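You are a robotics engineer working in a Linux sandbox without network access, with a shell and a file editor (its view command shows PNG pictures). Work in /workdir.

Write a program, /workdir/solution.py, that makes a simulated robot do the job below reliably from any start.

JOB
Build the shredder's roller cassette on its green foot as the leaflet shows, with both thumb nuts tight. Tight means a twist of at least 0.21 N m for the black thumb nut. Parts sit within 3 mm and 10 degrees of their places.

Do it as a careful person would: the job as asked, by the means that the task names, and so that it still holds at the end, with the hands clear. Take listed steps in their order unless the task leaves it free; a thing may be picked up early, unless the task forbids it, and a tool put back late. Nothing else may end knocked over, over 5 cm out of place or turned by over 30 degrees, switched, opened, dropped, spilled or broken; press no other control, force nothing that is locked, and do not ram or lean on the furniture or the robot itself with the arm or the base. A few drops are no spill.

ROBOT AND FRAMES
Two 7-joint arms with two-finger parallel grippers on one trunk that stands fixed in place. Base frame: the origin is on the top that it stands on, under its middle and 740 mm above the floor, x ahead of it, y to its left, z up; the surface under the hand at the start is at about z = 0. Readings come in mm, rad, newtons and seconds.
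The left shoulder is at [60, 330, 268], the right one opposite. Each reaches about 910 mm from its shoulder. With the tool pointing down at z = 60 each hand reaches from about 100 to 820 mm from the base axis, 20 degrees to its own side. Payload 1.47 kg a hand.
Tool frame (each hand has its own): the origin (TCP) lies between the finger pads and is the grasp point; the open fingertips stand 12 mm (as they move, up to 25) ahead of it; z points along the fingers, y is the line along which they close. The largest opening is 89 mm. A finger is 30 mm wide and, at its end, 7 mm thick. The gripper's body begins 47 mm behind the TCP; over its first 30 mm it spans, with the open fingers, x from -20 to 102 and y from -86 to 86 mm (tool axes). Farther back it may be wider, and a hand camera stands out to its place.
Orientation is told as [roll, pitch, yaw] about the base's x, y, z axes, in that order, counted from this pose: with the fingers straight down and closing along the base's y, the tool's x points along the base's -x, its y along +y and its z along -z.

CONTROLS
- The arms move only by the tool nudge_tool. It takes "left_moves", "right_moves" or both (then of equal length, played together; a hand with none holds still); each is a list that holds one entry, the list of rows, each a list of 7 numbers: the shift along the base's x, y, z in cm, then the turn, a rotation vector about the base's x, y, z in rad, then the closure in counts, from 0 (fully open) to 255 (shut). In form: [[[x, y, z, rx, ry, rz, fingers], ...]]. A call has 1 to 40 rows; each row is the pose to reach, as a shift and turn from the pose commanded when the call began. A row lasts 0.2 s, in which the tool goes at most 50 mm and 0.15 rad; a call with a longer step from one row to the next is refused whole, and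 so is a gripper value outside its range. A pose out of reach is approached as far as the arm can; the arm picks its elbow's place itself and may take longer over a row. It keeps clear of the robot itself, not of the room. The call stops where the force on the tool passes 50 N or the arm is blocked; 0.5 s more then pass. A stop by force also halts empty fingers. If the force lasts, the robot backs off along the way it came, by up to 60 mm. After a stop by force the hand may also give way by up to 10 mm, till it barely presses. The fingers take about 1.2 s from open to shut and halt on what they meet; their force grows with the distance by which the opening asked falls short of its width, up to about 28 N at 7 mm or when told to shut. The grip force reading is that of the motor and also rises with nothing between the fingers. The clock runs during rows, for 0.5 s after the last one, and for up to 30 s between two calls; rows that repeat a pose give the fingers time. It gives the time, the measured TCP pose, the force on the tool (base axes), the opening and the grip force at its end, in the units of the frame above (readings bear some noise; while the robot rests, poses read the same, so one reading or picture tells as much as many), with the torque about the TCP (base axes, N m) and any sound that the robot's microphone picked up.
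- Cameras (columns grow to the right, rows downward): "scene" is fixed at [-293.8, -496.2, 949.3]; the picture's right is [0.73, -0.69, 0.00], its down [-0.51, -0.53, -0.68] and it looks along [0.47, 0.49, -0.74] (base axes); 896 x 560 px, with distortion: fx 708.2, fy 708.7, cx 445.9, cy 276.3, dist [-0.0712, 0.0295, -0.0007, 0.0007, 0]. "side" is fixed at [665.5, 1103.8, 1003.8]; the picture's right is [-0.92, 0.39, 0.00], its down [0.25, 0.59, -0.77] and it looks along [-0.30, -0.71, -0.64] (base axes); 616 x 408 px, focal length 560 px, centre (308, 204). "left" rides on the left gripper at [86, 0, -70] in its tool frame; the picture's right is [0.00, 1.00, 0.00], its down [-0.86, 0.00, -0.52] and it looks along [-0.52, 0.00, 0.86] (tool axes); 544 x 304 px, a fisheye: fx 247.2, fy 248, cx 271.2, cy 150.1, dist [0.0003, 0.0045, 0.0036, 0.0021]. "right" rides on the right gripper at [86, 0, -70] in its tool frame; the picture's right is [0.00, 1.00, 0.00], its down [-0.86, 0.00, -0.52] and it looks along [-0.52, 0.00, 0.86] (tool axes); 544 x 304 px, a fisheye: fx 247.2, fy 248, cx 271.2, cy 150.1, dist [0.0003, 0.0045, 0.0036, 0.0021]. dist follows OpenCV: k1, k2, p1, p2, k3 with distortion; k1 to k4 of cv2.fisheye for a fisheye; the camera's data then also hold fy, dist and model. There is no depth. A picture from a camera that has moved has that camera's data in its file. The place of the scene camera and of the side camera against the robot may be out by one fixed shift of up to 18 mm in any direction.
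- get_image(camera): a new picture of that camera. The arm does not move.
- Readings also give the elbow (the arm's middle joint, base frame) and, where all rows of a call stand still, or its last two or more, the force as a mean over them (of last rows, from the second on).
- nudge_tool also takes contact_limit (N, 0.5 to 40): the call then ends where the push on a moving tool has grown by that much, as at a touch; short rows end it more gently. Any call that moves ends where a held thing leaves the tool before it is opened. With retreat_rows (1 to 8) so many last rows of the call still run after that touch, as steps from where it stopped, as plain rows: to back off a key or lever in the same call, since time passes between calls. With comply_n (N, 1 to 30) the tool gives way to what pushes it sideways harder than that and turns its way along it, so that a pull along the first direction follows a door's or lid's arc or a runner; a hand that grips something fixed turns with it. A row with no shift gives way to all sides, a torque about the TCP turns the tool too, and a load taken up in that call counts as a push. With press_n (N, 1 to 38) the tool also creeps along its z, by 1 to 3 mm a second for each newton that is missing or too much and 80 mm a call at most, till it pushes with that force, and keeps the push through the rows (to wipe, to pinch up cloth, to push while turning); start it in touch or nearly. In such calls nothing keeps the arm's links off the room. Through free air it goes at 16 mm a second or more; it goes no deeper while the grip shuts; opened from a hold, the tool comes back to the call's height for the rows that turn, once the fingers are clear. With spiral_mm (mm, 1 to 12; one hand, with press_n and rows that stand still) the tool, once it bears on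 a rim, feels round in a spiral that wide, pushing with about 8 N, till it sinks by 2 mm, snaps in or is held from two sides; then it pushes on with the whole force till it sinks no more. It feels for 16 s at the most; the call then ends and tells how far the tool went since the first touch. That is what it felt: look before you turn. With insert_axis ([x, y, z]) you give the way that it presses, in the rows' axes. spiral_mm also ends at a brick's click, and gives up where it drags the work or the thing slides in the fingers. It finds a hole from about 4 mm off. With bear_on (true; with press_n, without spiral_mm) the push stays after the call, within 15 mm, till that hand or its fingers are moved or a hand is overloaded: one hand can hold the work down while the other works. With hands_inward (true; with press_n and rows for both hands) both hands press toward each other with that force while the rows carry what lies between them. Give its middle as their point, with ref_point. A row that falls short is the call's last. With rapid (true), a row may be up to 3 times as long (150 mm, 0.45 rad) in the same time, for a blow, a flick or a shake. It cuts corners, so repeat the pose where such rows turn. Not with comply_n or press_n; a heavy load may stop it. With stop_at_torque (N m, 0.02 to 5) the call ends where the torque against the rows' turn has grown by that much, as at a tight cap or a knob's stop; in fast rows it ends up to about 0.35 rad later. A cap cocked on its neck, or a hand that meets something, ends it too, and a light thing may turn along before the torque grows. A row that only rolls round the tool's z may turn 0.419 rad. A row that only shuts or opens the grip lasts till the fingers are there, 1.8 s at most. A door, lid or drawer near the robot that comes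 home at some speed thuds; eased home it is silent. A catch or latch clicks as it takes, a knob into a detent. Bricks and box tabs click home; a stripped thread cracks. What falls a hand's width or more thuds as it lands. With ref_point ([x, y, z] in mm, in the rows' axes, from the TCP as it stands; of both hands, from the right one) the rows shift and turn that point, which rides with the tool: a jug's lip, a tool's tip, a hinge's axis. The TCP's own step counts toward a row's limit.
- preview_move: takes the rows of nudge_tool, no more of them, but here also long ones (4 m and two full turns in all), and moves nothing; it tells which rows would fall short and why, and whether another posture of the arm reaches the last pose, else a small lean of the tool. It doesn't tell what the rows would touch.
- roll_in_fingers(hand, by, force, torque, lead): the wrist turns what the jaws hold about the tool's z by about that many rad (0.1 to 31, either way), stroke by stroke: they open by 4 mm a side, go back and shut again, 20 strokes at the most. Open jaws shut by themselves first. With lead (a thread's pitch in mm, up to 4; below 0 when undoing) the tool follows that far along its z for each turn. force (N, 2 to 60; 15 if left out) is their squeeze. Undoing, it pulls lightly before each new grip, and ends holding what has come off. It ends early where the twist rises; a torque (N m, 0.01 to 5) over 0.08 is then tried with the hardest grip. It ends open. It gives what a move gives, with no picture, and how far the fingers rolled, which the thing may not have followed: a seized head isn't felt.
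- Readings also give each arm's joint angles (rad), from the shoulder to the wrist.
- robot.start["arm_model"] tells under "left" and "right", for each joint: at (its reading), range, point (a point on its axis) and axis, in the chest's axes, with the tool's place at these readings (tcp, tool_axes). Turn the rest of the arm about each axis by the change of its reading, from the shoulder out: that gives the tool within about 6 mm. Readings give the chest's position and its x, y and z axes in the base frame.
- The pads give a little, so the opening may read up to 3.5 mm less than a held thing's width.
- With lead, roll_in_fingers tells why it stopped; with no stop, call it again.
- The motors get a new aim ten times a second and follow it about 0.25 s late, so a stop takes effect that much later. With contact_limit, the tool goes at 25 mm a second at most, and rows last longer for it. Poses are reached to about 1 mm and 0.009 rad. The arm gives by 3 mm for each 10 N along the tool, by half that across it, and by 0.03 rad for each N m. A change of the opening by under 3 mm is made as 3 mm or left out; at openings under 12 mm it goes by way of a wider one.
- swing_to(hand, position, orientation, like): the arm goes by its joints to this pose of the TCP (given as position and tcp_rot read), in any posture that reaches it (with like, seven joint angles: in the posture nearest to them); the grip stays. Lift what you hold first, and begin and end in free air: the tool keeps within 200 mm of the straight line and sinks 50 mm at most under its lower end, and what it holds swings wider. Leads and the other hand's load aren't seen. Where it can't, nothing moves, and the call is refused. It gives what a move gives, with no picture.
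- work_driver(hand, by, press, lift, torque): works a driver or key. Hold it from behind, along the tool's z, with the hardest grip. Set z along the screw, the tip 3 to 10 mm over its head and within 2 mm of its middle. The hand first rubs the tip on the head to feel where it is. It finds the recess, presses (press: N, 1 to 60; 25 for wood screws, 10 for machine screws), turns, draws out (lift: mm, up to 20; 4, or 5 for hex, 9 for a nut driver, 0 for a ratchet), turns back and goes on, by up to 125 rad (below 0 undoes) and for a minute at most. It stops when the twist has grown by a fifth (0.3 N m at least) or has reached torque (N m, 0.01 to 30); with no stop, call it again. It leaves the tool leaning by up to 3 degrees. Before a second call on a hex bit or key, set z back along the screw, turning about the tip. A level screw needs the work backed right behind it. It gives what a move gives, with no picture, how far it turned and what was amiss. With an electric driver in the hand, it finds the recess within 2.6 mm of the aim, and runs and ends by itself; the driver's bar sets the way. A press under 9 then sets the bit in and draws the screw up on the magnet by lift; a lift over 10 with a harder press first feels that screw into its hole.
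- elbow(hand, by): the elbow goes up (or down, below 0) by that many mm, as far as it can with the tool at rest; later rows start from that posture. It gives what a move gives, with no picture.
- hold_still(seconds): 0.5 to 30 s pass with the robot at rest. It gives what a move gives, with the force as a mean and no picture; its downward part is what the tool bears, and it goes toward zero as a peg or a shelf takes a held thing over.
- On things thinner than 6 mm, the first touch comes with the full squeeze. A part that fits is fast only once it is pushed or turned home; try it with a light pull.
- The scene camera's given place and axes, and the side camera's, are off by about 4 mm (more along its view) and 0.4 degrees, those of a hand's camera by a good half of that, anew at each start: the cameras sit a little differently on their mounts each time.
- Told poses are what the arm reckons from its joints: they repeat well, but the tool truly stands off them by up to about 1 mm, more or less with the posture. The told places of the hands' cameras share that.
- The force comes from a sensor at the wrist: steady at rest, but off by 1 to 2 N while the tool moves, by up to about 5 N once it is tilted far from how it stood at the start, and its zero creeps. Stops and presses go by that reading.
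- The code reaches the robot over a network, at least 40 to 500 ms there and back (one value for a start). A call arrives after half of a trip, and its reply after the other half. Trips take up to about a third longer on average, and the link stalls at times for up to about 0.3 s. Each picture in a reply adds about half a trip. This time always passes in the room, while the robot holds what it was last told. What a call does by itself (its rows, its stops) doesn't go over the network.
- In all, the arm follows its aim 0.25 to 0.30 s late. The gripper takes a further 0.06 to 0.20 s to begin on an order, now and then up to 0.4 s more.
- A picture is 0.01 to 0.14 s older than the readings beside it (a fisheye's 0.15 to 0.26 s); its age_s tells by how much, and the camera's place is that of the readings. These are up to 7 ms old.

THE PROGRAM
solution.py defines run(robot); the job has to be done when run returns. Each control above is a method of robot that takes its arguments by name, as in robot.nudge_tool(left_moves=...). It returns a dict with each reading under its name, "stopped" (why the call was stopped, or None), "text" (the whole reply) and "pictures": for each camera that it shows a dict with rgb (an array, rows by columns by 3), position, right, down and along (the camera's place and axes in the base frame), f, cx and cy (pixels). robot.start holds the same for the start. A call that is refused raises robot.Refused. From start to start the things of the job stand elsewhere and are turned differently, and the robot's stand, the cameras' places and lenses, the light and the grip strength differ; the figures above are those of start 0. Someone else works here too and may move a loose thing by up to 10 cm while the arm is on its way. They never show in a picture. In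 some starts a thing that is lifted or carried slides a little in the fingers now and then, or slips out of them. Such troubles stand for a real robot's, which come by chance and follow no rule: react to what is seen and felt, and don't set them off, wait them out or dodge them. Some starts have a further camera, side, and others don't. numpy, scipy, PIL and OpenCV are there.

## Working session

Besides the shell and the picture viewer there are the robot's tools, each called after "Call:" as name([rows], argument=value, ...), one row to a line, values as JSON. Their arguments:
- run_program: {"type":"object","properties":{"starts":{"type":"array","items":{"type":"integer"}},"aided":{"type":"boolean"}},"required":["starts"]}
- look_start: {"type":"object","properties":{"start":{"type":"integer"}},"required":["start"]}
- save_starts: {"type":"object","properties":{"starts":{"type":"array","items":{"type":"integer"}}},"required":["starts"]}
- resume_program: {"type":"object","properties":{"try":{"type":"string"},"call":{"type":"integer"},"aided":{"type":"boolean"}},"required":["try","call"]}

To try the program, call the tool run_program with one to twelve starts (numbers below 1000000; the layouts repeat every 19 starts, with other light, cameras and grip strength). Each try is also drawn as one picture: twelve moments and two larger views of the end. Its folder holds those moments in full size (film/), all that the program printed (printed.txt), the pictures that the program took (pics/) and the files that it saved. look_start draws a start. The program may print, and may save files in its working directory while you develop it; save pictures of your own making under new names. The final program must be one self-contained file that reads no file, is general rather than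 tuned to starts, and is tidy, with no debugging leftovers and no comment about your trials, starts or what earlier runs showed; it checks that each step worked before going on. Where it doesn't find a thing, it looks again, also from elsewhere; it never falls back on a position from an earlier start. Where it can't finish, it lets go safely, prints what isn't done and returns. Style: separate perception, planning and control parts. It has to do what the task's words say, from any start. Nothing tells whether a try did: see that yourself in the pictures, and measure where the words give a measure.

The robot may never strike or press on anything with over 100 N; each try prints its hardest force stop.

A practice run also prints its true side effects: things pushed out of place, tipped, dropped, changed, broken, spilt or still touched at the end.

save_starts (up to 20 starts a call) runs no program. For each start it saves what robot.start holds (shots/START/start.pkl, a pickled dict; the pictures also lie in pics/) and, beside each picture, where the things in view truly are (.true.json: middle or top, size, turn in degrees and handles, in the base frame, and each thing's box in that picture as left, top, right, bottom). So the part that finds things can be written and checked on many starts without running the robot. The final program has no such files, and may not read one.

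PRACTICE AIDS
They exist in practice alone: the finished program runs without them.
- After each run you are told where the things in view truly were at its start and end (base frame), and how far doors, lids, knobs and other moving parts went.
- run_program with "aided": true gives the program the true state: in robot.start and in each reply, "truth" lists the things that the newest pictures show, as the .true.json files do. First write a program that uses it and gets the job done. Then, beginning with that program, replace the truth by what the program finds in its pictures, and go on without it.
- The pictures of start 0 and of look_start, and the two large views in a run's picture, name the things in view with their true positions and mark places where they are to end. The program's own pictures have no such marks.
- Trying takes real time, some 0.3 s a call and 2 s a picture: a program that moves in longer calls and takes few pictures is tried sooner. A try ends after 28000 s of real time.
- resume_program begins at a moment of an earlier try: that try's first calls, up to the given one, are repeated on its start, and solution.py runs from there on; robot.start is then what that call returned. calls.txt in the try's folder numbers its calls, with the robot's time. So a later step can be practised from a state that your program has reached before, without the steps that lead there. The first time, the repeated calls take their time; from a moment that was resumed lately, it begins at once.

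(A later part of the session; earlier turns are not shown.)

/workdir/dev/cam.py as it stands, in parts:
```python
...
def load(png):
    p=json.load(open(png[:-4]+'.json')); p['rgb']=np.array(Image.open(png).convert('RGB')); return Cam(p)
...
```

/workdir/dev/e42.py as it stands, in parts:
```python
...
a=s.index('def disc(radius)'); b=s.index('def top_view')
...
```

Call:
run_program(starts=[19,20,21,22,23,24,25,26,27,28,29,30], aided=true)

```text
start 19: the program ran to its end; ended at 1256 s after 669 calls; force stops 0; side effects: none; picture: runs/039_start19/film.png
truly, at the start (base frame, mm): cream gear middle [85.0, 229.0, 6.0], turned -28.0 degrees; cream gear middle [221.0, 192.0, 6.0], turned 31.0 degrees; black gear cover middle [328.0, -205.0, 4.0], turned 63.0 degrees; ribbed steel ring middle [348.0, 259.0, 6.0], turned 106.0 degrees; blue spacer middle [406.0, -399.0, 6.0], turned 70.0 degrees; ribbed steel ring middle [490.0, 148.0, 6.0], turned -27.0 degrees; blue spacer middle [209.0, 62.0, 6.0], turned 166.0 degrees; ribbed steel ring middle [386.0, 449.0, 6.0], turned 128.0 degrees; blue spacer middle [498.0, -25.0, 6.0], turned 37.0 degrees; ribbed steel ring middle [318.0, 161.0, 6.0], turned 164.0 degrees; blue spacer middle [395.0, -346.0, 6.0], turned -3.0 degrees; ribbed steel ring middle [590.0, 296.0, 6.0], turned -157.0 degrees; blue spacer middle [184.0, -323.0, 6.0], turned -58.0 degrees; green end plate middle [555.0, -322.0, 5.0], turned -67.0 degrees; bronze bush middle [248.0, 7.0, 9.0], turned 155.0 degrees; bronze bush middle [503.0, 242.0, 9.0], turned 34.0 degrees
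truly, at the end (base frame, mm): cream gear middle [330.0, -22.0, 24.0], turned 104.0 degrees; cream gear middle [330.0, 22.0, 24.0], turned 85.0 degrees; black gear cover middle [330.0, 0.0, 35.0], turned 90.0 degrees; ribbed steel ring middle [330.0, 22.0, 45.0], turned 90.0 degrees; blue spacer middle [330.0, 22.0, 56.0], turned 86.0 degrees; ribbed steel ring middle [330.0, -22.0, 78.0], turned 42.0 degrees; blue spacer middle [330.0, -22.0, 45.0], turned 164.0 degrees; ribbed steel ring middle [330.0, -22.0, 56.0], turned 100.0 degrees; ribbed steel ring middle [330.0, 22.0, 67.0], turned 90.0 degrees; blue spacer middle [330.0, -22.0, 67.0], turned 14.0 degrees; ribbed steel ring middle [330.0, 22.0, 89.0], turned -31.0 degrees; blue spacer middle [330.0, -22.0, 89.0], turned -45.0 degrees; green end plate middle [330.0, 0.0, 101.0], turned -90.0 degrees; bronze bush middle [330.0, -22.0, 106.0], turned -133.0 degrees; bronze bush middle [330.0, 22.0, 106.0], turned 34.0 degrees; black thumb nut middle [330.0, 75.0, 115.0], turned -67.0 degrees
Trying again, as the right hand did not get where it was sent (stopped in row 21 (right hand): the held thing left the tool; the commanded pose is now the measured one).
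Trying again, as the left hand did not get where it was sent (stopped in row 35 (left hand): the held thing left the tool; the commanded pose is now the measured one).
Trying again, as the right hand did not get where it was sent (stopped in row 5 (right hand): the held thing left the tool; the commanded pose is now the measured one).
A thumb nut is tightened to 0.27 N m.
A thumb nut is tightened to 0.30 N m.
The cassette is built and both thumb nuts are tight.
sim 1256 s, real 1213 s, cpu 56 s, 669 calls, 123 pics

start 20: the program ran to its end; ended at 1084 s after 576 calls; force stops 0; side effects: none; picture: runs/039_start20/film.png
truly, at the start (base frame, mm): cream gear middle [376.0, 214.0, 6.0], turned 78.0 degrees; cream gear middle [242.0, 281.0, 6.0], turned -6.0 degrees; black gear cover middle [361.0, -234.0, 4.0], turned 51.0 degrees; ribbed steel ring middle [339.0, 303.0, 6.0], turned 16.0 degrees; blue spacer middle [508.0, -23.0, 6.0], turned 115.0 degrees; ribbed steel ring middle [415.0, 55.0, 6.0], turned -178.0 degrees; blue spacer middle [287.0, -94.0, 6.0], turned 172.0 degrees; ribbed steel ring middle [266.0, 394.0, 6.0], turned -53.0 degrees; blue spacer middle [384.0, -73.0, 6.0], turned -112.0 degrees; ribbed steel ring middle [214.0, 158.0, 6.0], turned 73.0 degrees; blue spacer middle [495.0, -206.0, 6.0], turned -100.0 degrees; ribbed steel ring middle [428.0, 306.0, 6.0], turned 82.0 degrees; blue spacer middle [229.0, -161.0, 6.0], turned -25.0 degrees; green end plate middle [304.0, -457.0, 5.0], turned 105.0 degrees; bronze bush middle [447.0, 469.0, 9.0], turned 170.0 degrees; bronze bush middle [232.0, 64.0, 9.0], turned -48.0 degrees
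truly, at the end (base frame, mm): cream gear middle [330.0, 72.0, 24.0], turned 89.0 degrees; cream gear middle [330.0, 28.0, 24.0], turned -20.0 degrees; black gear cover middle [330.0, 50.0, 35.0], turned 90.0 degrees; ribbed steel ring middle [330.0, 28.0, 56.0], turned -80.0 degrees; blue spacer middle [330.0, 28.0, 89.0], turned 93.0 degrees; ribbed steel ring middle [330.0, 72.0, 45.0], turned -149.0 degrees; blue spacer middle [330.0, 72.0, 56.0], turned 163.0 degrees; ribbed steel ring middle [330.0, 72.0, 89.0], turned -150.0 degrees; ribbed steel ring middle [330.0, 28.0, 78.0], turned 102.0 degrees; blue spacer middle [331.0, 73.0, 78.0], turned -105.0 degrees; ribbed steel ring middle [330.0, 72.0, 67.0], turned 91.0 degrees; blue spacer middle [330.0, 28.0, 45.0], turned -23.0 degrees; green end plate middle [330.0, 50.0, 101.0], turned 90.0 degrees; bronze bush middle [330.0, 72.0, 106.0], turned 137.0 degrees; bronze bush middle [330.0, 28.0, 106.0], turned 13.0 degrees; black thumb nut middle [330.0, -25.0, 115.0], turned 120.0 degrees
Trying again, as the left hand did not get where it was sent (stopped in row 18 (left hand): the held thing left the tool; the commanded pose is now the measured one).
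Trying again, as the left hand did not get where it was sent (stopped in row 5 (left hand): the held thing left the tool; the commanded pose is now the measured one).
A thumb nut is tightened to 0.27 N m.
A thumb nut is tightened to 0.30 N m.
The cassette is built and both thumb nuts are tight.
sim 1084 s, real 1088 s, cpu 51 s, 576 calls, 100 pics

start 21: the program ran to its end; ended at 1556 s after 780 calls; force stops 0; side effects: none; picture: runs/039_start21/film.png
truly, at the start (base frame, mm): cream gear middle [215.0, 314.0, 6.0], turned 169.0 degrees; cream gear middle [193.0, 532.0, 6.0], turned -143.0 degrees; black gear cover middle [120.0, -93.0, 4.0], turned -91.0 degrees; ribbed steel ring middle [104.0, 484.0, 6.0], turned 30.0 degrees; blue spacer middle [228.0, -161.0, 6.0], turned -35.0 degrees; ribbed steel ring middle [348.0, 302.0, 6.0], turned 157.0 degrees; blue spacer middle [399.0, 63.0, 6.0], turned 70.0 degrees; ribbed steel ring middle [401.0, 499.0, 6.0], turned -55.0 degrees; blue spacer middle [233.0, -352.0, 6.0], turned 144.0 degrees; ribbed steel ring middle [394.0, 411.0, 6.0], turned 90.0 degrees; blue spacer middle [275.0, -107.0, 6.0], turned 168.0 degrees; ribbed steel ring middle [197.0, 161.0, 6.0], turned 44.0 degrees; blue spacer middle [510.0, -163.0, 6.0], turned -90.0 degrees; green end plate middle [377.0, -162.0, 5.0], turned -87.0 degrees; bronze bush middle [248.0, -19.0, 9.0], turned 105.0 degrees; bronze bush middle [203.0, -13.0, 9.0], turned 71.0 degrees
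truly, at the end (base frame, mm): cream gear middle [280.0, 78.0, 24.0], turned 160.0 degrees; cream gear middle [280.0, 122.0, 24.0], turned 150.0 degrees; black gear cover middle [280.0, 100.0, 35.0], turned -90.0 degrees; ribbed steel ring middle [280.0, 78.0, 78.0], turned -17.0 degrees; blue spacer middle [280.0, 78.0, 67.0], turned -35.0 degrees; ribbed steel ring middle [280.0, 122.0, 67.0], turned 150.0 degrees; blue spacer middle [280.0, 78.0, 45.0], turned 71.0 degrees; ribbed steel ring middle [280.0, 78.0, 56.0], turned -81.0 degrees; blue spacer middle [280.0, 78.0, 89.0], turned 162.0 degrees; ribbed steel ring middle [280.0, 122.0, 45.0], turned 90.0 degrees; blue spacer middle [280.0, 122.0, 56.0], turned -163.0 degrees; ribbed steel ring middle [280.0, 122.0, 89.0], turned 91.0 degrees; blue spacer middle [280.0, 122.0, 78.0], turned 90.0 degrees; green end plate middle [280.0, 100.0, 101.0], turned -90.0 degrees; bronze bush middle [280.0, 78.0, 106.0], turned 106.0 degrees; bronze bush middle [280.0, 122.0, 106.0], turned -49.0 degrees
Trying again, as the left hand did not get where it was sent (stopped in row 12 (left hand): the held thing left the tool; the commanded pose is now the measured one).
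Trying again, as the fingers missed the ring.
Trying again, as the left hand did not get where it was sent (stopped in row 9 (left hand): the held thing left the tool; the commanded pose is now the measured one).
A thumb nut is tightened to 0.27 N m.
Trying again, as the left hand did not get where it was sent (stopped in row 9 (left hand): the held thing left the tool; the commanded pose is now the measured one).
A thumb nut is tightened to 0.24 N m.
The cassette is built and both thumb nuts are tight.
sim 1556 s, real 1524 s, cpu 65 s, 780 calls, 140 pics

start 22: the program ran to its end; ended at 1131 s after 546 calls; force stops 0; side effects: none; picture: runs/039_start22/film.png
truly, at the start (base frame, mm): cream gear middle [241.0, 199.0, 6.0], turned -145.0 degrees; cream gear middle [296.0, 406.0, 6.0], turned 98.0 degrees; black gear cover middle [359.0, -282.0, 4.0], turned -101.0 degrees; ribbed steel ring middle [287.0, 486.0, 6.0], turned -93.0 degrees; blue spacer middle [102.0, -208.0, 6.0], turned 48.0 degrees; ribbed steel ring middle [418.0, 227.0, 6.0], turned 43.0 degrees; blue spacer middle [162.0, -107.0, 6.0], turned 89.0 degrees; ribbed steel ring middle [99.0, 193.0, 6.0], turned -136.0 degrees; blue spacer middle [391.0, -133.0, 6.0], turned 28.0 degrees; ribbed steel ring middle [449.0, 395.0, 6.0], turned -78.0 degrees; blue spacer middle [163.0, 42.0, 6.0], turned -80.0 degrees; ribbed steel ring middle [607.0, 295.0, 6.0], turned -102.0 degrees; blue spacer middle [425.0, -18.0, 6.0], turned -156.0 degrees; green end plate middle [511.0, -323.0, 5.0], turned -96.0 degrees; bronze bush middle [192.0, 303.0, 9.0], turned 106.0 degrees; bronze bush middle [478.0, 19.0, 9.0], turned -37.0 degrees
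truly, at the end (base frame, mm): cream gear middle [330.0, 28.0, 24.0], turned -141.0 degrees; cream gear middle [330.0, 72.0, 24.0], turned 90.0 degrees; black gear cover middle [330.0, 50.0, 35.0], turned -90.0 degrees; ribbed steel ring middle [330.0, 72.0, 67.0], turned -153.0 degrees; blue spacer middle [330.0, 27.0, 89.0], turned 46.0 degrees; ribbed steel ring middle [330.0, 72.0, 45.0], turned 30.0 degrees; ribbed steel ring middle [330.0, 72.0, 89.0], turned -151.0 degrees; ribbed steel ring middle [330.0, 28.0, 56.0], turned -80.0 degrees; ribbed steel ring middle [330.0, 28.0, 78.0], turned 102.0 degrees; blue spacer middle [329.0, 29.0, 67.0], turned -162.0 degrees; green end plate middle [330.0, 50.0, 101.0], turned -90.0 degrees; bronze bush middle [330.0, 28.0, 106.0], turned 78.0 degrees; bronze bush middle [330.0, 72.0, 106.0], turned -38.0 degrees; black thumb nut middle [330.0, 125.0, 115.0], turned -67.0 degrees; black thumb nut middle [330.0, -25.0, 115.0], turned -44.0 degrees
A thumb nut is tightened to 0.25 N m.
A thumb nut is tightened to 0.25 N m.
The cassette is built and both thumb nuts are tight.
sim 1130 s, real 1169 s, cpu 45 s, 546 calls, 88 pics

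start 23: the program ran to its end; ended at 1414 s after 583 calls; force stops 0; side effects: none; picture: runs/039_start23/film.png
truly, at the start (base frame, mm): cream gear middle [239.0, 254.0, 6.0], turned 128.0 degrees; cream gear middle [146.0, 211.0, 6.0], turned -18.0 degrees; black gear cover middle [193.0, -205.0, 4.0], turned -40.0 degrees; ribbed steel ring middle [167.0, 348.0, 6.0], turned -150.0 degrees; blue spacer middle [213.0, -400.0, 6.0], turned 78.0 degrees; ribbed steel ring middle [363.0, 214.0, 6.0], turned 33.0 degrees; blue spacer middle [477.0, 78.0, 6.0], turned 20.0 degrees; ribbed steel ring middle [224.0, 442.0, 6.0], turned -21.0 degrees; blue spacer middle [461.0, -121.0, 6.0], turned 178.0 degrees; ribbed steel ring middle [490.0, 375.0, 6.0], turned -95.0 degrees; blue spacer middle [213.0, -55.0, 6.0], turned 1.0 degrees; ribbed steel ring middle [481.0, 235.0, 6.0], turned -19.0 degrees; blue spacer middle [450.0, -255.0, 6.0], turned 43.0 degrees; green end plate middle [613.0, -162.0, 5.0], turned 127.0 degrees; bronze bush middle [423.0, 46.0, 9.0], turned -90.0 degrees; bronze bush middle [237.0, 69.0, 9.0], turned 101.0 degrees
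truly, at the end (base frame, mm): cream gear middle [330.0, 72.0, 24.0], turned 149.0 degrees; cream gear middle [330.0, 28.0, 24.0], turned -19.0 degrees; black gear cover middle [330.0, 50.0, 35.0], turned -90.0 degrees; ribbed steel ring middle [330.0, 72.0, 89.0], turned -151.0 degrees; blue spacer middle [330.0, 28.0, 89.0], turned 107.0 degrees; ribbed steel ring middle [330.0, 72.0, 45.0], turned -88.0 degrees; blue spacer middle [331.0, 72.0, 78.0], turned 109.0 degrees; ribbed steel ring middle [330.0, 28.0, 78.0], turned -80.0 degrees; blue spacer middle [330.0, 28.0, 45.0], turned 176.0 degrees; ribbed steel ring middle [330.0, 28.0, 56.0], turned 41.0 degrees; blue spacer middle [330.0, 28.0, 67.0], turned 0.0 degrees; ribbed steel ring middle [330.0, 72.0, 67.0], turned 30.0 degrees; blue spacer middle [330.0, 73.0, 56.0], turned 44.0 degrees; green end plate middle [330.0, 50.0, 101.0], turned -90.0 degrees; bronze bush middle [330.0, 28.0, 106.0], turned -45.0 degrees; bronze bush middle [330.0, 72.0, 106.0], turned 42.0 degrees
Trying again, as the fingers did not get down to the gear.
A thumb nut is tightened to 0.30 N m.
A thumb nut is tightened to 0.30 N m.
The cassette is built and both thumb nuts are tight.
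sim 1414 s, real 1254 s, cpu 48 s, 583 calls, 99 pics

start 24: the program ran to its end; ended at 1052 s after 539 calls; force stops 0; side effects: none; picture: runs/039_start24/film.png
truly, at the start (base frame, mm): cream gear middle [434.0, 398.0, 6.0], turned 132.0 degrees; cream gear middle [244.0, 457.0, 6.0], turned -157.0 degrees; black gear cover middle [171.0, -43.0, 4.0], turned 6.0 degrees; ribbed steel ring middle [556.0, 412.0, 6.0], turned 172.0 degrees; blue spacer middle [479.0, -68.0, 6.0], turned 16.0 degrees; ribbed steel ring middle [392.0, -110.0, 6.0], turned -102.0 degrees; blue spacer middle [116.0, -257.0, 6.0], turned 13.0 degrees; ribbed steel ring middle [254.0, 326.0, 6.0], turned 60.0 degrees; blue spacer middle [507.0, 5.0, 6.0], turned -171.0 degrees; ribbed steel ring middle [153.0, 152.0, 6.0], turned 119.0 degrees; blue spacer middle [434.0, -221.0, 6.0], turned 122.0 degrees; ribbed steel ring middle [366.0, 235.0, 6.0], turned 134.0 degrees; blue spacer middle [378.0, -357.0, 6.0], turned -155.0 degrees; green end plate middle [551.0, -286.0, 5.0], turned 107.0 degrees; bronze bush middle [224.0, 35.0, 9.0], turned -76.0 degrees; bronze bush middle [411.0, 77.0, 9.0], turned 169.0 degrees
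truly, at the end (base frame, mm): cream gear middle [330.0, 72.0, 24.0], turned 90.0 degrees; cream gear middle [330.0, 28.0, 24.0], turned 161.0 degrees; black gear cover middle [330.0, 50.0, 35.0], turned 90.0 degrees; ribbed steel ring middle [330.0, 72.0, 67.0], turned 92.0 degrees; blue spacer middle [330.0, 28.0, 45.0], turned 15.0 degrees; ribbed steel ring middle [330.0, 28.0, 56.0], turned -140.0 degrees; blue spacer middle [331.0, 28.0, 89.0], turned 33.0 degrees; ribbed steel ring middle [330.0, 28.0, 78.0], turned 39.0 degrees; blue spacer middle [331.0, 72.0, 78.0], turned 155.0 degrees; ribbed steel ring middle [330.0, 72.0, 89.0], turned 150.0 degrees; blue spacer middle [331.0, 28.0, 67.0], turned 120.0 degrees; ribbed steel ring middle [330.0, 72.0, 45.0], turned 92.0 degrees; blue spacer middle [330.0, 71.0, 56.0], turned -139.0 degrees; green end plate middle [330.0, 50.0, 101.0], turned 90.0 degrees; bronze bush middle [330.0, 72.0, 106.0], turned -118.0 degrees; bronze bush middle [330.0, 28.0, 106.0], turned -98.0 degrees
A thumb nut is tightened to 0.30 N m.
A thumb nut is tightened to 0.30 N m.
The cassette is built and both thumb nuts are tight.
sim 1052 s, real 1072 s, cpu 48 s, 539 calls, 89 pics

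start 25: the program ran to its end; ended at 1155 s after 549 calls; force stops 0; side effects: none; picture: runs/039_start25/film.png
truly, at the start (base frame, mm): cream gear middle [475.0, 154.0, 6.0], turned -90.0 degrees; cream gear middle [275.0, 199.0, 6.0], turned 132.0 degrees; black gear cover middle [235.0, -235.0, 4.0], turned 51.0 degrees; ribbed steel ring middle [186.0, 308.0, 6.0], turned -166.0 degrees; blue spacer middle [565.0, -234.0, 6.0], turned -116.0 degrees; ribbed steel ring middle [158.0, 27.0, 6.0], turned -97.0 degrees; blue spacer middle [435.0, -14.0, 6.0], turned 9.0 degrees; ribbed steel ring middle [370.0, 220.0, 6.0], turned -85.0 degrees; blue spacer middle [506.0, -60.0, 6.0], turned 18.0 degrees; ribbed steel ring middle [568.0, 410.0, 6.0], turned 112.0 degrees; blue spacer middle [239.0, -18.0, 6.0], turned -4.0 degrees; ribbed steel ring middle [389.0, 373.0, 6.0], turned 66.0 degrees; blue spacer middle [562.0, -302.0, 6.0], turned 146.0 degrees; green end plate middle [429.0, -158.0, 5.0], turned -98.0 degrees; bronze bush middle [302.0, 372.0, 9.0], turned 130.0 degrees; bronze bush middle [179.0, 432.0, 9.0], turned 111.0 degrees
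truly, at the end (base frame, mm): cream gear middle [330.0, 28.0, 24.0], turned -82.0 degrees; cream gear middle [330.0, 72.0, 24.0], turned 150.0 degrees; black gear cover middle [330.0, 50.0, 35.0], turned 90.0 degrees; ribbed steel ring middle [330.0, 72.0, 89.0], turned 151.0 degrees; blue spacer middle [330.0, 72.0, 78.0], turned -41.0 degrees; ribbed steel ring middle [330.0, 72.0, 45.0], turned -89.0 degrees; blue spacer middle [330.0, 72.0, 56.0], turned -6.0 degrees; ribbed steel ring middle [330.0, 28.0, 78.0], turned -79.0 degrees; blue spacer middle [330.0, 28.0, 89.0], turned 62.0 degrees; ribbed steel ring middle [330.0, 72.0, 67.0], turned 30.0 degrees; blue spacer middle [330.0, 28.0, 67.0], turned 1.0 degrees; ribbed steel ring middle [330.0, 28.0, 56.0], turned 40.0 degrees; blue spacer middle [330.0, 28.0, 45.0], turned 147.0 degrees; green end plate middle [330.0, 50.0, 101.0], turned -90.0 degrees; bronze bush middle [330.0, 72.0, 106.0], turned 115.0 degrees; bronze bush middle [330.0, 28.0, 106.0], turned 65.0 degrees
A thumb nut is tightened to 0.25 N m.
A thumb nut is tightened to 0.30 N m.
The cassette is built and both thumb nuts are tight.
sim 1155 s, real 1160 s, cpu 47 s, 549 calls, 93 pics

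start 26: the program ran to its end; ended at 1129 s after 501 calls; force stops 0; side effects: none; picture: runs/039_start26/film.png
truly, at the start (base frame, mm): cream gear middle [447.0, 406.0, 6.0], turned 132.0 degrees; cream gear middle [652.0, 267.0, 6.0], turned 133.0 degrees; black gear cover middle [11.0, 174.0, 4.0], turned 141.0 degrees; ribbed steel ring middle [488.0, 582.0, 6.0], turned 61.0 degrees; blue spacer middle [56.0, -101.0, 6.0], turned -13.0 degrees; ribbed steel ring middle [312.0, 534.0, 6.0], turned -35.0 degrees; blue spacer middle [218.0, 295.0, 6.0], turned 121.0 degrees; ribbed steel ring middle [610.0, 395.0, 6.0], turned 94.0 degrees; blue spacer middle [158.0, 166.0, 6.0], turned -92.0 degrees; ribbed steel ring middle [642.0, 553.0, 6.0], turned -98.0 degrees; blue spacer middle [200.0, 119.0, 6.0], turned -63.0 degrees; ribbed steel ring middle [283.0, 351.0, 6.0], turned 160.0 degrees; blue spacer middle [131.0, -2.0, 6.0], turned 134.0 degrees; green end plate middle [240.0, -176.0, 5.0], turned -44.0 degrees; bronze bush middle [559.0, 442.0, 9.0], turned 121.0 degrees; bronze bush middle [371.0, 387.0, 9.0], turned 166.0 degrees
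truly, at the end (base frame, mm): cream gear middle [355.0, 242.0, 24.0], turned 45.0 degrees; cream gear middle [324.0, 211.0, 24.0], turned 55.0 degrees; black gear cover middle [340.0, 226.0, 35.0], turned 45.0 degrees; ribbed steel ring middle [324.0, 211.0, 56.0], turned -4.0 degrees; blue spacer middle [324.0, 211.0, 89.0], turned 47.0 degrees; ribbed steel ring middle [355.0, 242.0, 67.0], turned -137.0 degrees; blue spacer middle [355.0, 242.0, 78.0], turned 75.0 degrees; ribbed steel ring middle [355.0, 242.0, 45.0], turned 45.0 degrees; blue spacer middle [355.0, 241.0, 56.0], turned -108.0 degrees; ribbed steel ring middle [355.0, 242.0, 89.0], turned 165.0 degrees; blue spacer middle [324.0, 211.0, 45.0], turned -109.0 degrees; ribbed steel ring middle [324.0, 211.0, 78.0], turned 115.0 degrees; blue spacer middle [324.0, 211.0, 67.0], turned 136.0 degrees; green end plate middle [340.0, 226.0, 101.0], turned -135.0 degrees; bronze bush middle [355.0, 242.0, 106.0], turned 45.0 degrees; bronze bush middle [324.0, 211.0, 106.0], turned 76.0 degrees
A thumb nut is tightened to 0.30 N m.
A thumb nut is tightened to 0.27 N m.
The cassette is built and both thumb nuts are tight.
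sim 1129 s, real 1117 s, cpu 47 s, 501 calls, 78 pics

start 27: the program ran to its end; ended at 1814 s after 880 calls; force stops 0; side effects: none; picture: runs/039_start27/film.png
truly, at the start (base frame, mm): cream gear middle [463.0, 191.0, 6.0], turned -17.0 degrees; cream gear middle [258.0, 331.0, 6.0], turned -110.0 degrees; black gear cover middle [313.0, -122.0, 4.0], turned -95.0 degrees; ribbed steel ring middle [127.0, 435.0, 6.0], turned -91.0 degrees; blue spacer middle [179.0, 0.0, 6.0], turned -78.0 degrees; ribbed steel ring middle [210.0, 113.0, 6.0], turned 114.0 degrees; blue spacer middle [449.0, 12.0, 6.0], turned 81.0 degrees; ribbed steel ring middle [358.0, 297.0, 6.0], turned -107.0 degrees; blue spacer middle [125.0, 21.0, 6.0], turned 21.0 degrees; ribbed steel ring middle [313.0, 438.0, 6.0], turned -107.0 degrees; blue spacer middle [523.0, -32.0, 6.0], turned 80.0 degrees; ribbed steel ring middle [467.0, 351.0, 6.0], turned 17.0 degrees; blue spacer middle [333.0, -256.0, 6.0], turned 46.0 degrees; green end plate middle [562.0, -165.0, 5.0], turned 90.0 degrees; bronze bush middle [252.0, 205.0, 9.0], turned -148.0 degrees; bronze bush middle [516.0, 477.0, 9.0], turned 89.0 degrees
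truly, at the end (base frame, mm): cream gear middle [330.0, 122.0, 24.0], turned -30.0 degrees; cream gear middle [330.0, 78.0, 24.0], turned -140.0 degrees; black gear cover middle [330.0, 100.0, 35.0], turned -90.0 degrees; ribbed steel ring middle [330.0, 78.0, 78.0], turned -141.0 degrees; blue spacer middle [330.0, 78.0, 89.0], turned -24.0 degrees; ribbed steel ring middle [330.0, 122.0, 67.0], turned 90.0 degrees; blue spacer middle [330.0, 79.0, 45.0], turned 80.0 degrees; ribbed steel ring middle [330.0, 78.0, 56.0], turned -140.0 degrees; blue spacer middle [330.0, 122.0, 78.0], turned 30.0 degrees; ribbed steel ring middle [330.0, 122.0, 45.0], turned -150.0 degrees; blue spacer middle [330.0, 78.0, 67.0], turned 139.0 degrees; ribbed steel ring middle [330.0, 122.0, 89.0], turned 31.0 degrees; blue spacer middle [330.0, 123.0, 56.0], turned 45.0 degrees; green end plate middle [330.0, 100.0, 101.0], turned 90.0 degrees; bronze bush middle [330.0, 78.0, 106.0], turned -81.0 degrees; bronze bush middle [330.0, 122.0, 106.0], turned -1.0 degrees
Trying again, as the left hand did not get where it was sent (stopped in row 18 (left hand): the held thing left the tool; the commanded pose is now the measured one).
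Trying again, as the left hand did not get where it was sent (stopped in row 11 (left hand): the held thing left the tool; the commanded pose is now the measured one).
Trying again, as the left hand did not get where it was sent (stopped in row 5 (left hand): the held thing left the tool; the commanded pose is now the measured one).
A thumb nut is tightened to 0.27 N m.
A thumb nut is tightened to 0.24 N m.
The cassette is built and both thumb nuts are tight.
sim 1814 s, real 1666 s, cpu 77 s, 880 calls, 173 pics

start 28: the program ran to its end; ended at 1323 s after 581 calls; force stops 0; side effects: none; picture: runs/039_start28/film.png
truly, at the start (base frame, mm): cream gear middle [424.0, 57.0, 6.0], turned 40.0 degrees; cream gear middle [408.0, 169.0, 6.0], turned -82.0 degrees; black gear cover middle [247.0, -298.0, 4.0], turned -46.0 degrees; ribbed steel ring middle [187.0, 122.0, 6.0], turned 114.0 degrees; blue spacer middle [424.0, -42.0, 6.0], turned -99.0 degrees; ribbed steel ring middle [406.0, 434.0, 6.0], turned 98.0 degrees; blue spacer middle [447.0, -373.0, 6.0], turned 28.0 degrees; ribbed steel ring middle [488.0, 145.0, 6.0], turned -109.0 degrees; blue spacer middle [185.0, -161.0, 6.0], turned -123.0 degrees; ribbed steel ring middle [199.0, 293.0, 6.0], turned 37.0 degrees; blue spacer middle [488.0, -43.0, 6.0], turned -7.0 degrees; ribbed steel ring middle [501.0, 311.0, 6.0], turned 29.0 degrees; blue spacer middle [390.0, -350.0, 6.0], turned 134.0 degrees; green end plate middle [565.0, -227.0, 5.0], turned -55.0 degrees; bronze bush middle [345.0, 269.0, 9.0], turned -175.0 degrees; bronze bush middle [227.0, 218.0, 9.0], turned -38.0 degrees
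truly, at the end (base frame, mm): cream gear middle [330.0, 72.0, 24.0], turned 92.0 degrees; cream gear middle [330.0, 28.0, 24.0], turned 157.0 degrees; black gear cover middle [330.0, 50.0, 35.0], turned 90.0 degrees; ribbed steel ring middle [330.0, 72.0, 67.0], turned 29.0 degrees; blue spacer middle [330.0, 29.0, 45.0], turned -100.0 degrees; ribbed steel ring middle [330.0, 72.0, 45.0], turned 90.0 degrees; blue spacer middle [330.0, 72.0, 56.0], turned 132.0 degrees; ribbed steel ring middle [330.0, 28.0, 78.0], turned -83.0 degrees; blue spacer middle [331.0, 28.0, 89.0], turned -148.0 degrees; ribbed steel ring middle [330.0, 72.0, 89.0], turned 31.0 degrees; blue spacer middle [330.0, 71.0, 78.0], turned 50.0 degrees; ribbed steel ring middle [330.0, 28.0, 56.0], turned -81.0 degrees; blue spacer middle [330.0, 28.0, 67.0], turned 149.0 degrees; green end plate middle [330.0, 50.0, 101.0], turned -90.0 degrees; bronze bush middle [330.0, 72.0, 106.0], turned 139.0 degrees; bronze bush middle [330.0, 28.0, 106.0], turned -35.0 degrees
Trying again, as the fingers missed the ring.
A thumb nut is tightened to 0.27 N m.
A thumb nut is tightened to 0.30 N m.
The cassette is built and both thumb nuts are tight.
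sim 1323 s, real 1254 s, cpu 50 s, 581 calls, 99 pics

start 29: the program ran to its end; ended at 1054 s after 539 calls; force stops 0; side effects: none; picture: runs/039_start29/film.png
truly, at the start (base frame, mm): cream gear middle [151.0, 70.0, 6.0], turned 124.0 degrees; cream gear middle [229.0, 359.0, 6.0], turned 5.0 degrees; black gear cover middle [201.0, -104.0, 4.0], turned -119.0 degrees; ribbed steel ring middle [155.0, 205.0, 6.0], turned 115.0 degrees; blue spacer middle [219.0, -277.0, 6.0], turned 132.0 degrees; ribbed steel ring middle [338.0, 331.0, 6.0], turned -165.0 degrees; blue spacer middle [378.0, 248.0, 6.0], turned 159.0 degrees; ribbed steel ring middle [448.0, 239.0, 6.0], turned -72.0 degrees; blue spacer middle [235.0, -342.0, 6.0], turned -123.0 degrees; ribbed steel ring middle [301.0, 465.0, 6.0], turned -144.0 degrees; blue spacer middle [380.0, 83.0, 6.0], turned -116.0 degrees; ribbed steel ring middle [171.0, 528.0, 6.0], turned 152.0 degrees; blue spacer middle [327.0, -134.0, 6.0], turned -85.0 degrees; green end plate middle [410.0, -173.0, 5.0], turned 75.0 degrees; bronze bush middle [412.0, 148.0, 9.0], turned -176.0 degrees; bronze bush middle [474.0, 49.0, 9.0], turned 146.0 degrees
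truly, at the end (base frame, mm): cream gear middle [280.0, 172.0, 24.0], turned 150.0 degrees; cream gear middle [280.0, 128.0, 24.0], turned -20.0 degrees; black gear cover middle [280.0, 150.0, 35.0], turned -90.0 degrees; ribbed steel ring middle [280.0, 172.0, 89.0], turned 88.0 degrees; ribbed steel ring middle [280.0, 128.0, 56.0], turned 160.0 degrees; blue spacer middle [280.0, 128.0, 67.0], turned 100.0 degrees; ribbed steel ring middle [280.0, 128.0, 78.0], turned -20.0 degrees; ribbed steel ring middle [280.0, 172.0, 45.0], turned -150.0 degrees; blue spacer middle [281.0, 172.0, 56.0], turned -118.0 degrees; ribbed steel ring middle [280.0, 172.0, 67.0], turned 91.0 degrees; blue spacer middle [280.0, 128.0, 45.0], turned -91.0 degrees; green end plate middle [280.0, 150.0, 101.0], turned 90.0 degrees; bronze bush middle [280.0, 172.0, 106.0], turned -177.0 degrees; bronze bush middle [280.0, 128.0, 106.0], turned -178.0 degrees; black thumb nut middle [280.0, 75.0, 115.0], turned 120.0 degrees; black thumb nut middle [280.0, 225.0, 115.0], turned 80.0 degrees
A thumb nut is tightened to 0.27 N m.
A thumb nut is tightened to 0.30 N m.
The cassette is built and both thumb nuts are tight.
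sim 1054 s, real 1066 s, cpu 46 s, 539 calls, 88 pics

start 30: the program ran to its end; ended at 1163 s after 494 calls; force stops 0; side effects: none; picture: runs/039_start30/film.png
truly, at the start (base frame, mm): cream gear middle [271.0, -39.0, 6.0], turned 114.0 degrees; cream gear middle [135.0, -163.0, 6.0], turned 34.0 degrees; black gear cover middle [175.0, -514.0, 4.0], turned 28.0 degrees; ribbed steel ring middle [139.0, -5.0, 6.0], turned 100.0 degrees; blue spacer middle [487.0, -200.0, 6.0], turned -95.0 degrees; ribbed steel ring middle [456.0, -347.0, 6.0], turned -172.0 degrees; blue spacer middle [179.0, -267.0, 6.0], turned 87.0 degrees; ribbed steel ring middle [235.0, 66.0, 6.0], turned 78.0 degrees; blue spacer middle [336.0, -616.0, 6.0], turned -77.0 degrees; ribbed steel ring middle [367.0, 69.0, 6.0], turned -13.0 degrees; blue spacer middle [280.0, -678.0, 6.0], turned 103.0 degrees; ribbed steel ring middle [612.0, 40.0, 6.0], turned -172.0 degrees; blue spacer middle [167.0, -347.0, 6.0], turned 34.0 degrees; green end plate middle [459.0, -592.0, 5.0], turned -108.0 degrees; bronze bush middle [334.0, -505.0, 9.0], turned -150.0 degrees; bronze bush middle [442.0, -38.0, 9.0], turned 74.0 degrees
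truly, at the end (base frame, mm): cream gear middle [330.0, -228.0, 24.0], turned 90.0 degrees; cream gear middle [330.0, -272.0, 24.0], turned 39.0 degrees; black gear cover middle [330.0, -250.0, 35.0], turned 90.0 degrees; ribbed steel ring middle [330.0, -272.0, 78.0], turned -138.0 degrees; blue spacer middle [329.0, -272.0, 67.0], turned -94.0 degrees; ribbed steel ring middle [330.0, -272.0, 56.0], turned -140.0 degrees; blue spacer middle [330.0, -228.0, 78.0], turned 118.0 degrees; ribbed steel ring middle [330.0, -228.0, 67.0], turned 90.0 degrees; blue spacer middle [330.0, -272.0, 45.0], turned -15.0 degrees; ribbed steel ring middle [330.0, -228.0, 45.0], turned -30.0 degrees; blue spacer middle [330.0, -228.0, 56.0], turned 179.0 degrees; ribbed steel ring middle [330.0, -228.0, 89.0], turned -147.0 degrees; blue spacer middle [330.0, -272.0, 89.0], turned 48.0 degrees; green end plate middle [330.0, -250.0, 101.0], turned -90.0 degrees; bronze bush middle [330.0, -272.0, 106.0], turned -106.0 degrees; bronze bush middle [330.0, -228.0, 106.0], turned 74.0 degrees
A thumb nut is tightened to 0.25 N m.
A thumb nut is tightened to 0.25 N m.
The cassette is built and both thumb nuts are tight.
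sim 1162 s, real 1194 s, cpu 41 s, 494 calls, 81 pics
```

```bash
cd /workdir/dev; for s in 19 20 21 23 27 28; do python3 v19.py 039_start$s | grep -E '!|HANGS|UNFLIP|unreac| R[-0-9]|039' | cut -c1-260; done; echo; grep -c HANGS ../runs/039_*/log.txt; grep -h "at top" ../runs/039_*/log.txt | wc -l; grep -h "spiral" ../runs/039_*/log.txt | wc -l
```

```text
039_start19 
gear @165 g48.1 g48.1 HANGS touche 
spacer @407 g29.6 !the right hand NOGO (stopped in row 21 (right ha 
ring @630 g54.8 !the left hand NOGO (stopped in row 35 (left hand 
thumb nut @852 g27.5 !the right hand NOGO (stopped in row 5 (right han 
thumb nut @873 m1.03/1/6 (188,-60,0 flat) g27.5 !A thumb nut is tightened to 0.27 N m. 
thumb nut @1084 g27.9 g27.9 !A thumb nut is tightened to 0.30 N m. !The cassette is built and both thumb nuts are ti !sim 1256 s, real 1213 s, cpu 56 s, 669 calls, 12
039_start20 
spacer @330 g29.6 !the left hand NOGO (stopped in row 18 (left hand 
ring @477 g54.8 !the left hand NOGO (stopped in row 5 (left hand) 
thumb nut @756 g28.1 !A thumb nut is tightened to 0.27 N m. 
thumb nut @924 g28.1 !A thumb nut is tightened to 0.30 N m. !The cassette is built and both thumb nuts are ti !sim 1084 s, real 1088 s, cpu 51 s, 576 calls, 10
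039_start21 
gear @145 g47.9 !the left hand NOGO (stopped in row 12 (left hand 
gear cover @221 g54.0 HANGS touche 
ring @503 g46.0 !the fingers missed the ring. 
bush @818 g23.9 HANGS g23.9 
bush @897 g23.6 !the left hand NOGO (stopped in row 9 (left hand) 
bush @924 m1.06/7/67 (183,8,7) g23.6 R-0.4>0.8/2 m1.28/1/4 (331,-168,0 flat) g23.6 
thumb nut @1047 g28.1 !A thumb nut is tightened to 0.27 N m. 
thumb nut @1220 g27.7 !the left hand NOGO (stopped in row 9 (left hand) 
thumb nut @1245 m0.64/14/89 (276,262,14) g27.7 R-0.6>0.9/2 m0.98/0/2 (407,181,0 flat) g28.1 !A thumb nut is tightened to 0.24 N m. !The cassette is built and both thumb nuts are ti !sim 1556 s, real 1524 s, cpu 65 s, 780 calls, 14
039_start23 
gear @204 g48.0 !the fingers did not get down to the gear. 
gear cover @316 g53.8 g53.8 HANGS touche 
thumb nut @1047 g28.1 !A thumb nut is tightened to 0.30 N m. 
thumb nut @1213 g28.1 g27.7 !A thumb nut is tightened to 0.30 N m. !The cassette is built and both thumb nuts are ti !sim 1414 s, real 1254 s, cpu 48 s, 583 calls, 99
039_start27 
gear cover @216 g54.5 !the left hand NOGO (stopped in row 18 (left hand 
gear cover @232 m0.24/40/26 m0.95/0/0 (157,-16,0 flat) g54.0 R0.0>0.0/4 m0.84/-0/0 (410,-411,0 flat) g54.0 HANGS touche 
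ring @671 g54.8 !the left hand NOGO (stopped in row 11 (left hand 
bush @1118 g24.0 !the left hand NOGO (stopped in row 5 (left hand) 
bush @1138 m0.94/20/169 (198,189,18) g24.0 R-0.6>0.9/23 m0.98/0/1 (375,396,0) g25.2 R0.0>0.0/0 m1.00/12/91 (395,397,12) g23.5 R-0.4>0.9/7 m1.30/2/11 (383,378,0 flat) g24.0 
thumb nut @1381 g28.0 !A thumb nut is tightened to 0.27 N m. 
thumb nut @1564 g28.0 !A thumb nut is tightened to 0.24 N m. !The cassette is built and both thumb nuts are ti !sim 1814 s, real 1666 s, cpu 77 s, 880 calls, 17
039_start28 
gear @161 g48.1 HANGS touche HANGS touche 
ring @328 g44.8 !the fingers missed the ring. 
thumb nut @933 g27.9 !A thumb nut is tightened to 0.27 N m. 
thumb nut @1124 g27.9 g27.6 !A thumb nut is tightened to 0.30 N m. !The cassette is built and both thumb nuts are ti !sim 1323 s, real 1254 s, cpu 50 s, 581 calls, 99

../runs/039_start19/log.txt:1
../runs/039_start20/log.txt:0
../runs/039_start21/log.txt:2
../runs/039_start22/log.txt:1
../runs/039_start23/log.txt:1
../runs/039_start24/log.txt:1
../runs/039_start25/log.txt:2
../runs/039_start26/log.txt:0
../runs/039_start27/log.txt:1
../runs/039_start28/log.txt:2
../runs/039_start29/log.txt:0
../runs/039_start30/log.txt:0
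30
14
```

View /workdir/runs/039_start27/film.png

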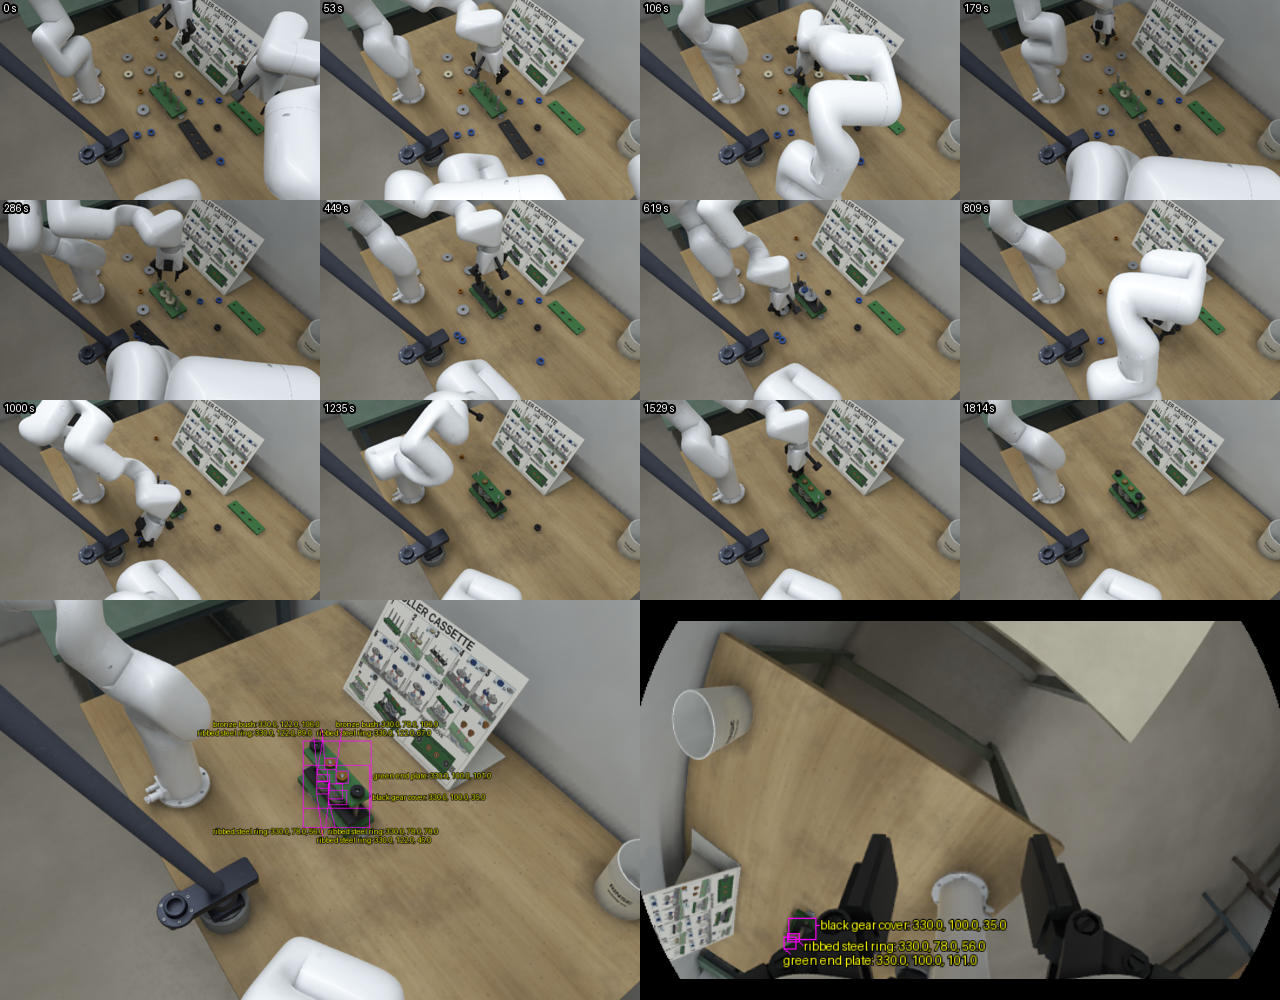

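```bash
cd /workdir/dev; ls ../shots; ls ../shots/0 ../shots/0/pics; cat > v25.py <<'E'
import cv2,numpy as np,pickle,glob
ims={s:np.asarray(pickle.load(open(f'/workdir/shots/{s}/start.pkl','rb'))['pictures']['scene']['rgb']).astype(np.uint8) for s in range(19)}
m=[cv2.resize(ims[s],(448,280),interpolation=cv2.INTER_AREA) for s in range(19)]+[np.zeros((280,448,3),np.uint8)]
cv2.imwrite('/workdir/tmp/a.png',np.vstack([np.hstack(m[i*4:i*4+4]) for i in range(5)])[...,::-1])
E
python3 v25.py
```

```text
0
1
10
11
12
13
14
15
16
17
18
2
3
4
5
6
7
8
9
../shots/0:
pics
start.pkl

../shots/0/pics:
000_left.json
000_left.png
000_left.true.json
000_right.json
000_right.png
000_right.true.json
000_scene.json
000_scene.png
000_scene.true.json
000_side.json
000_side.png
000_side.true.json
```

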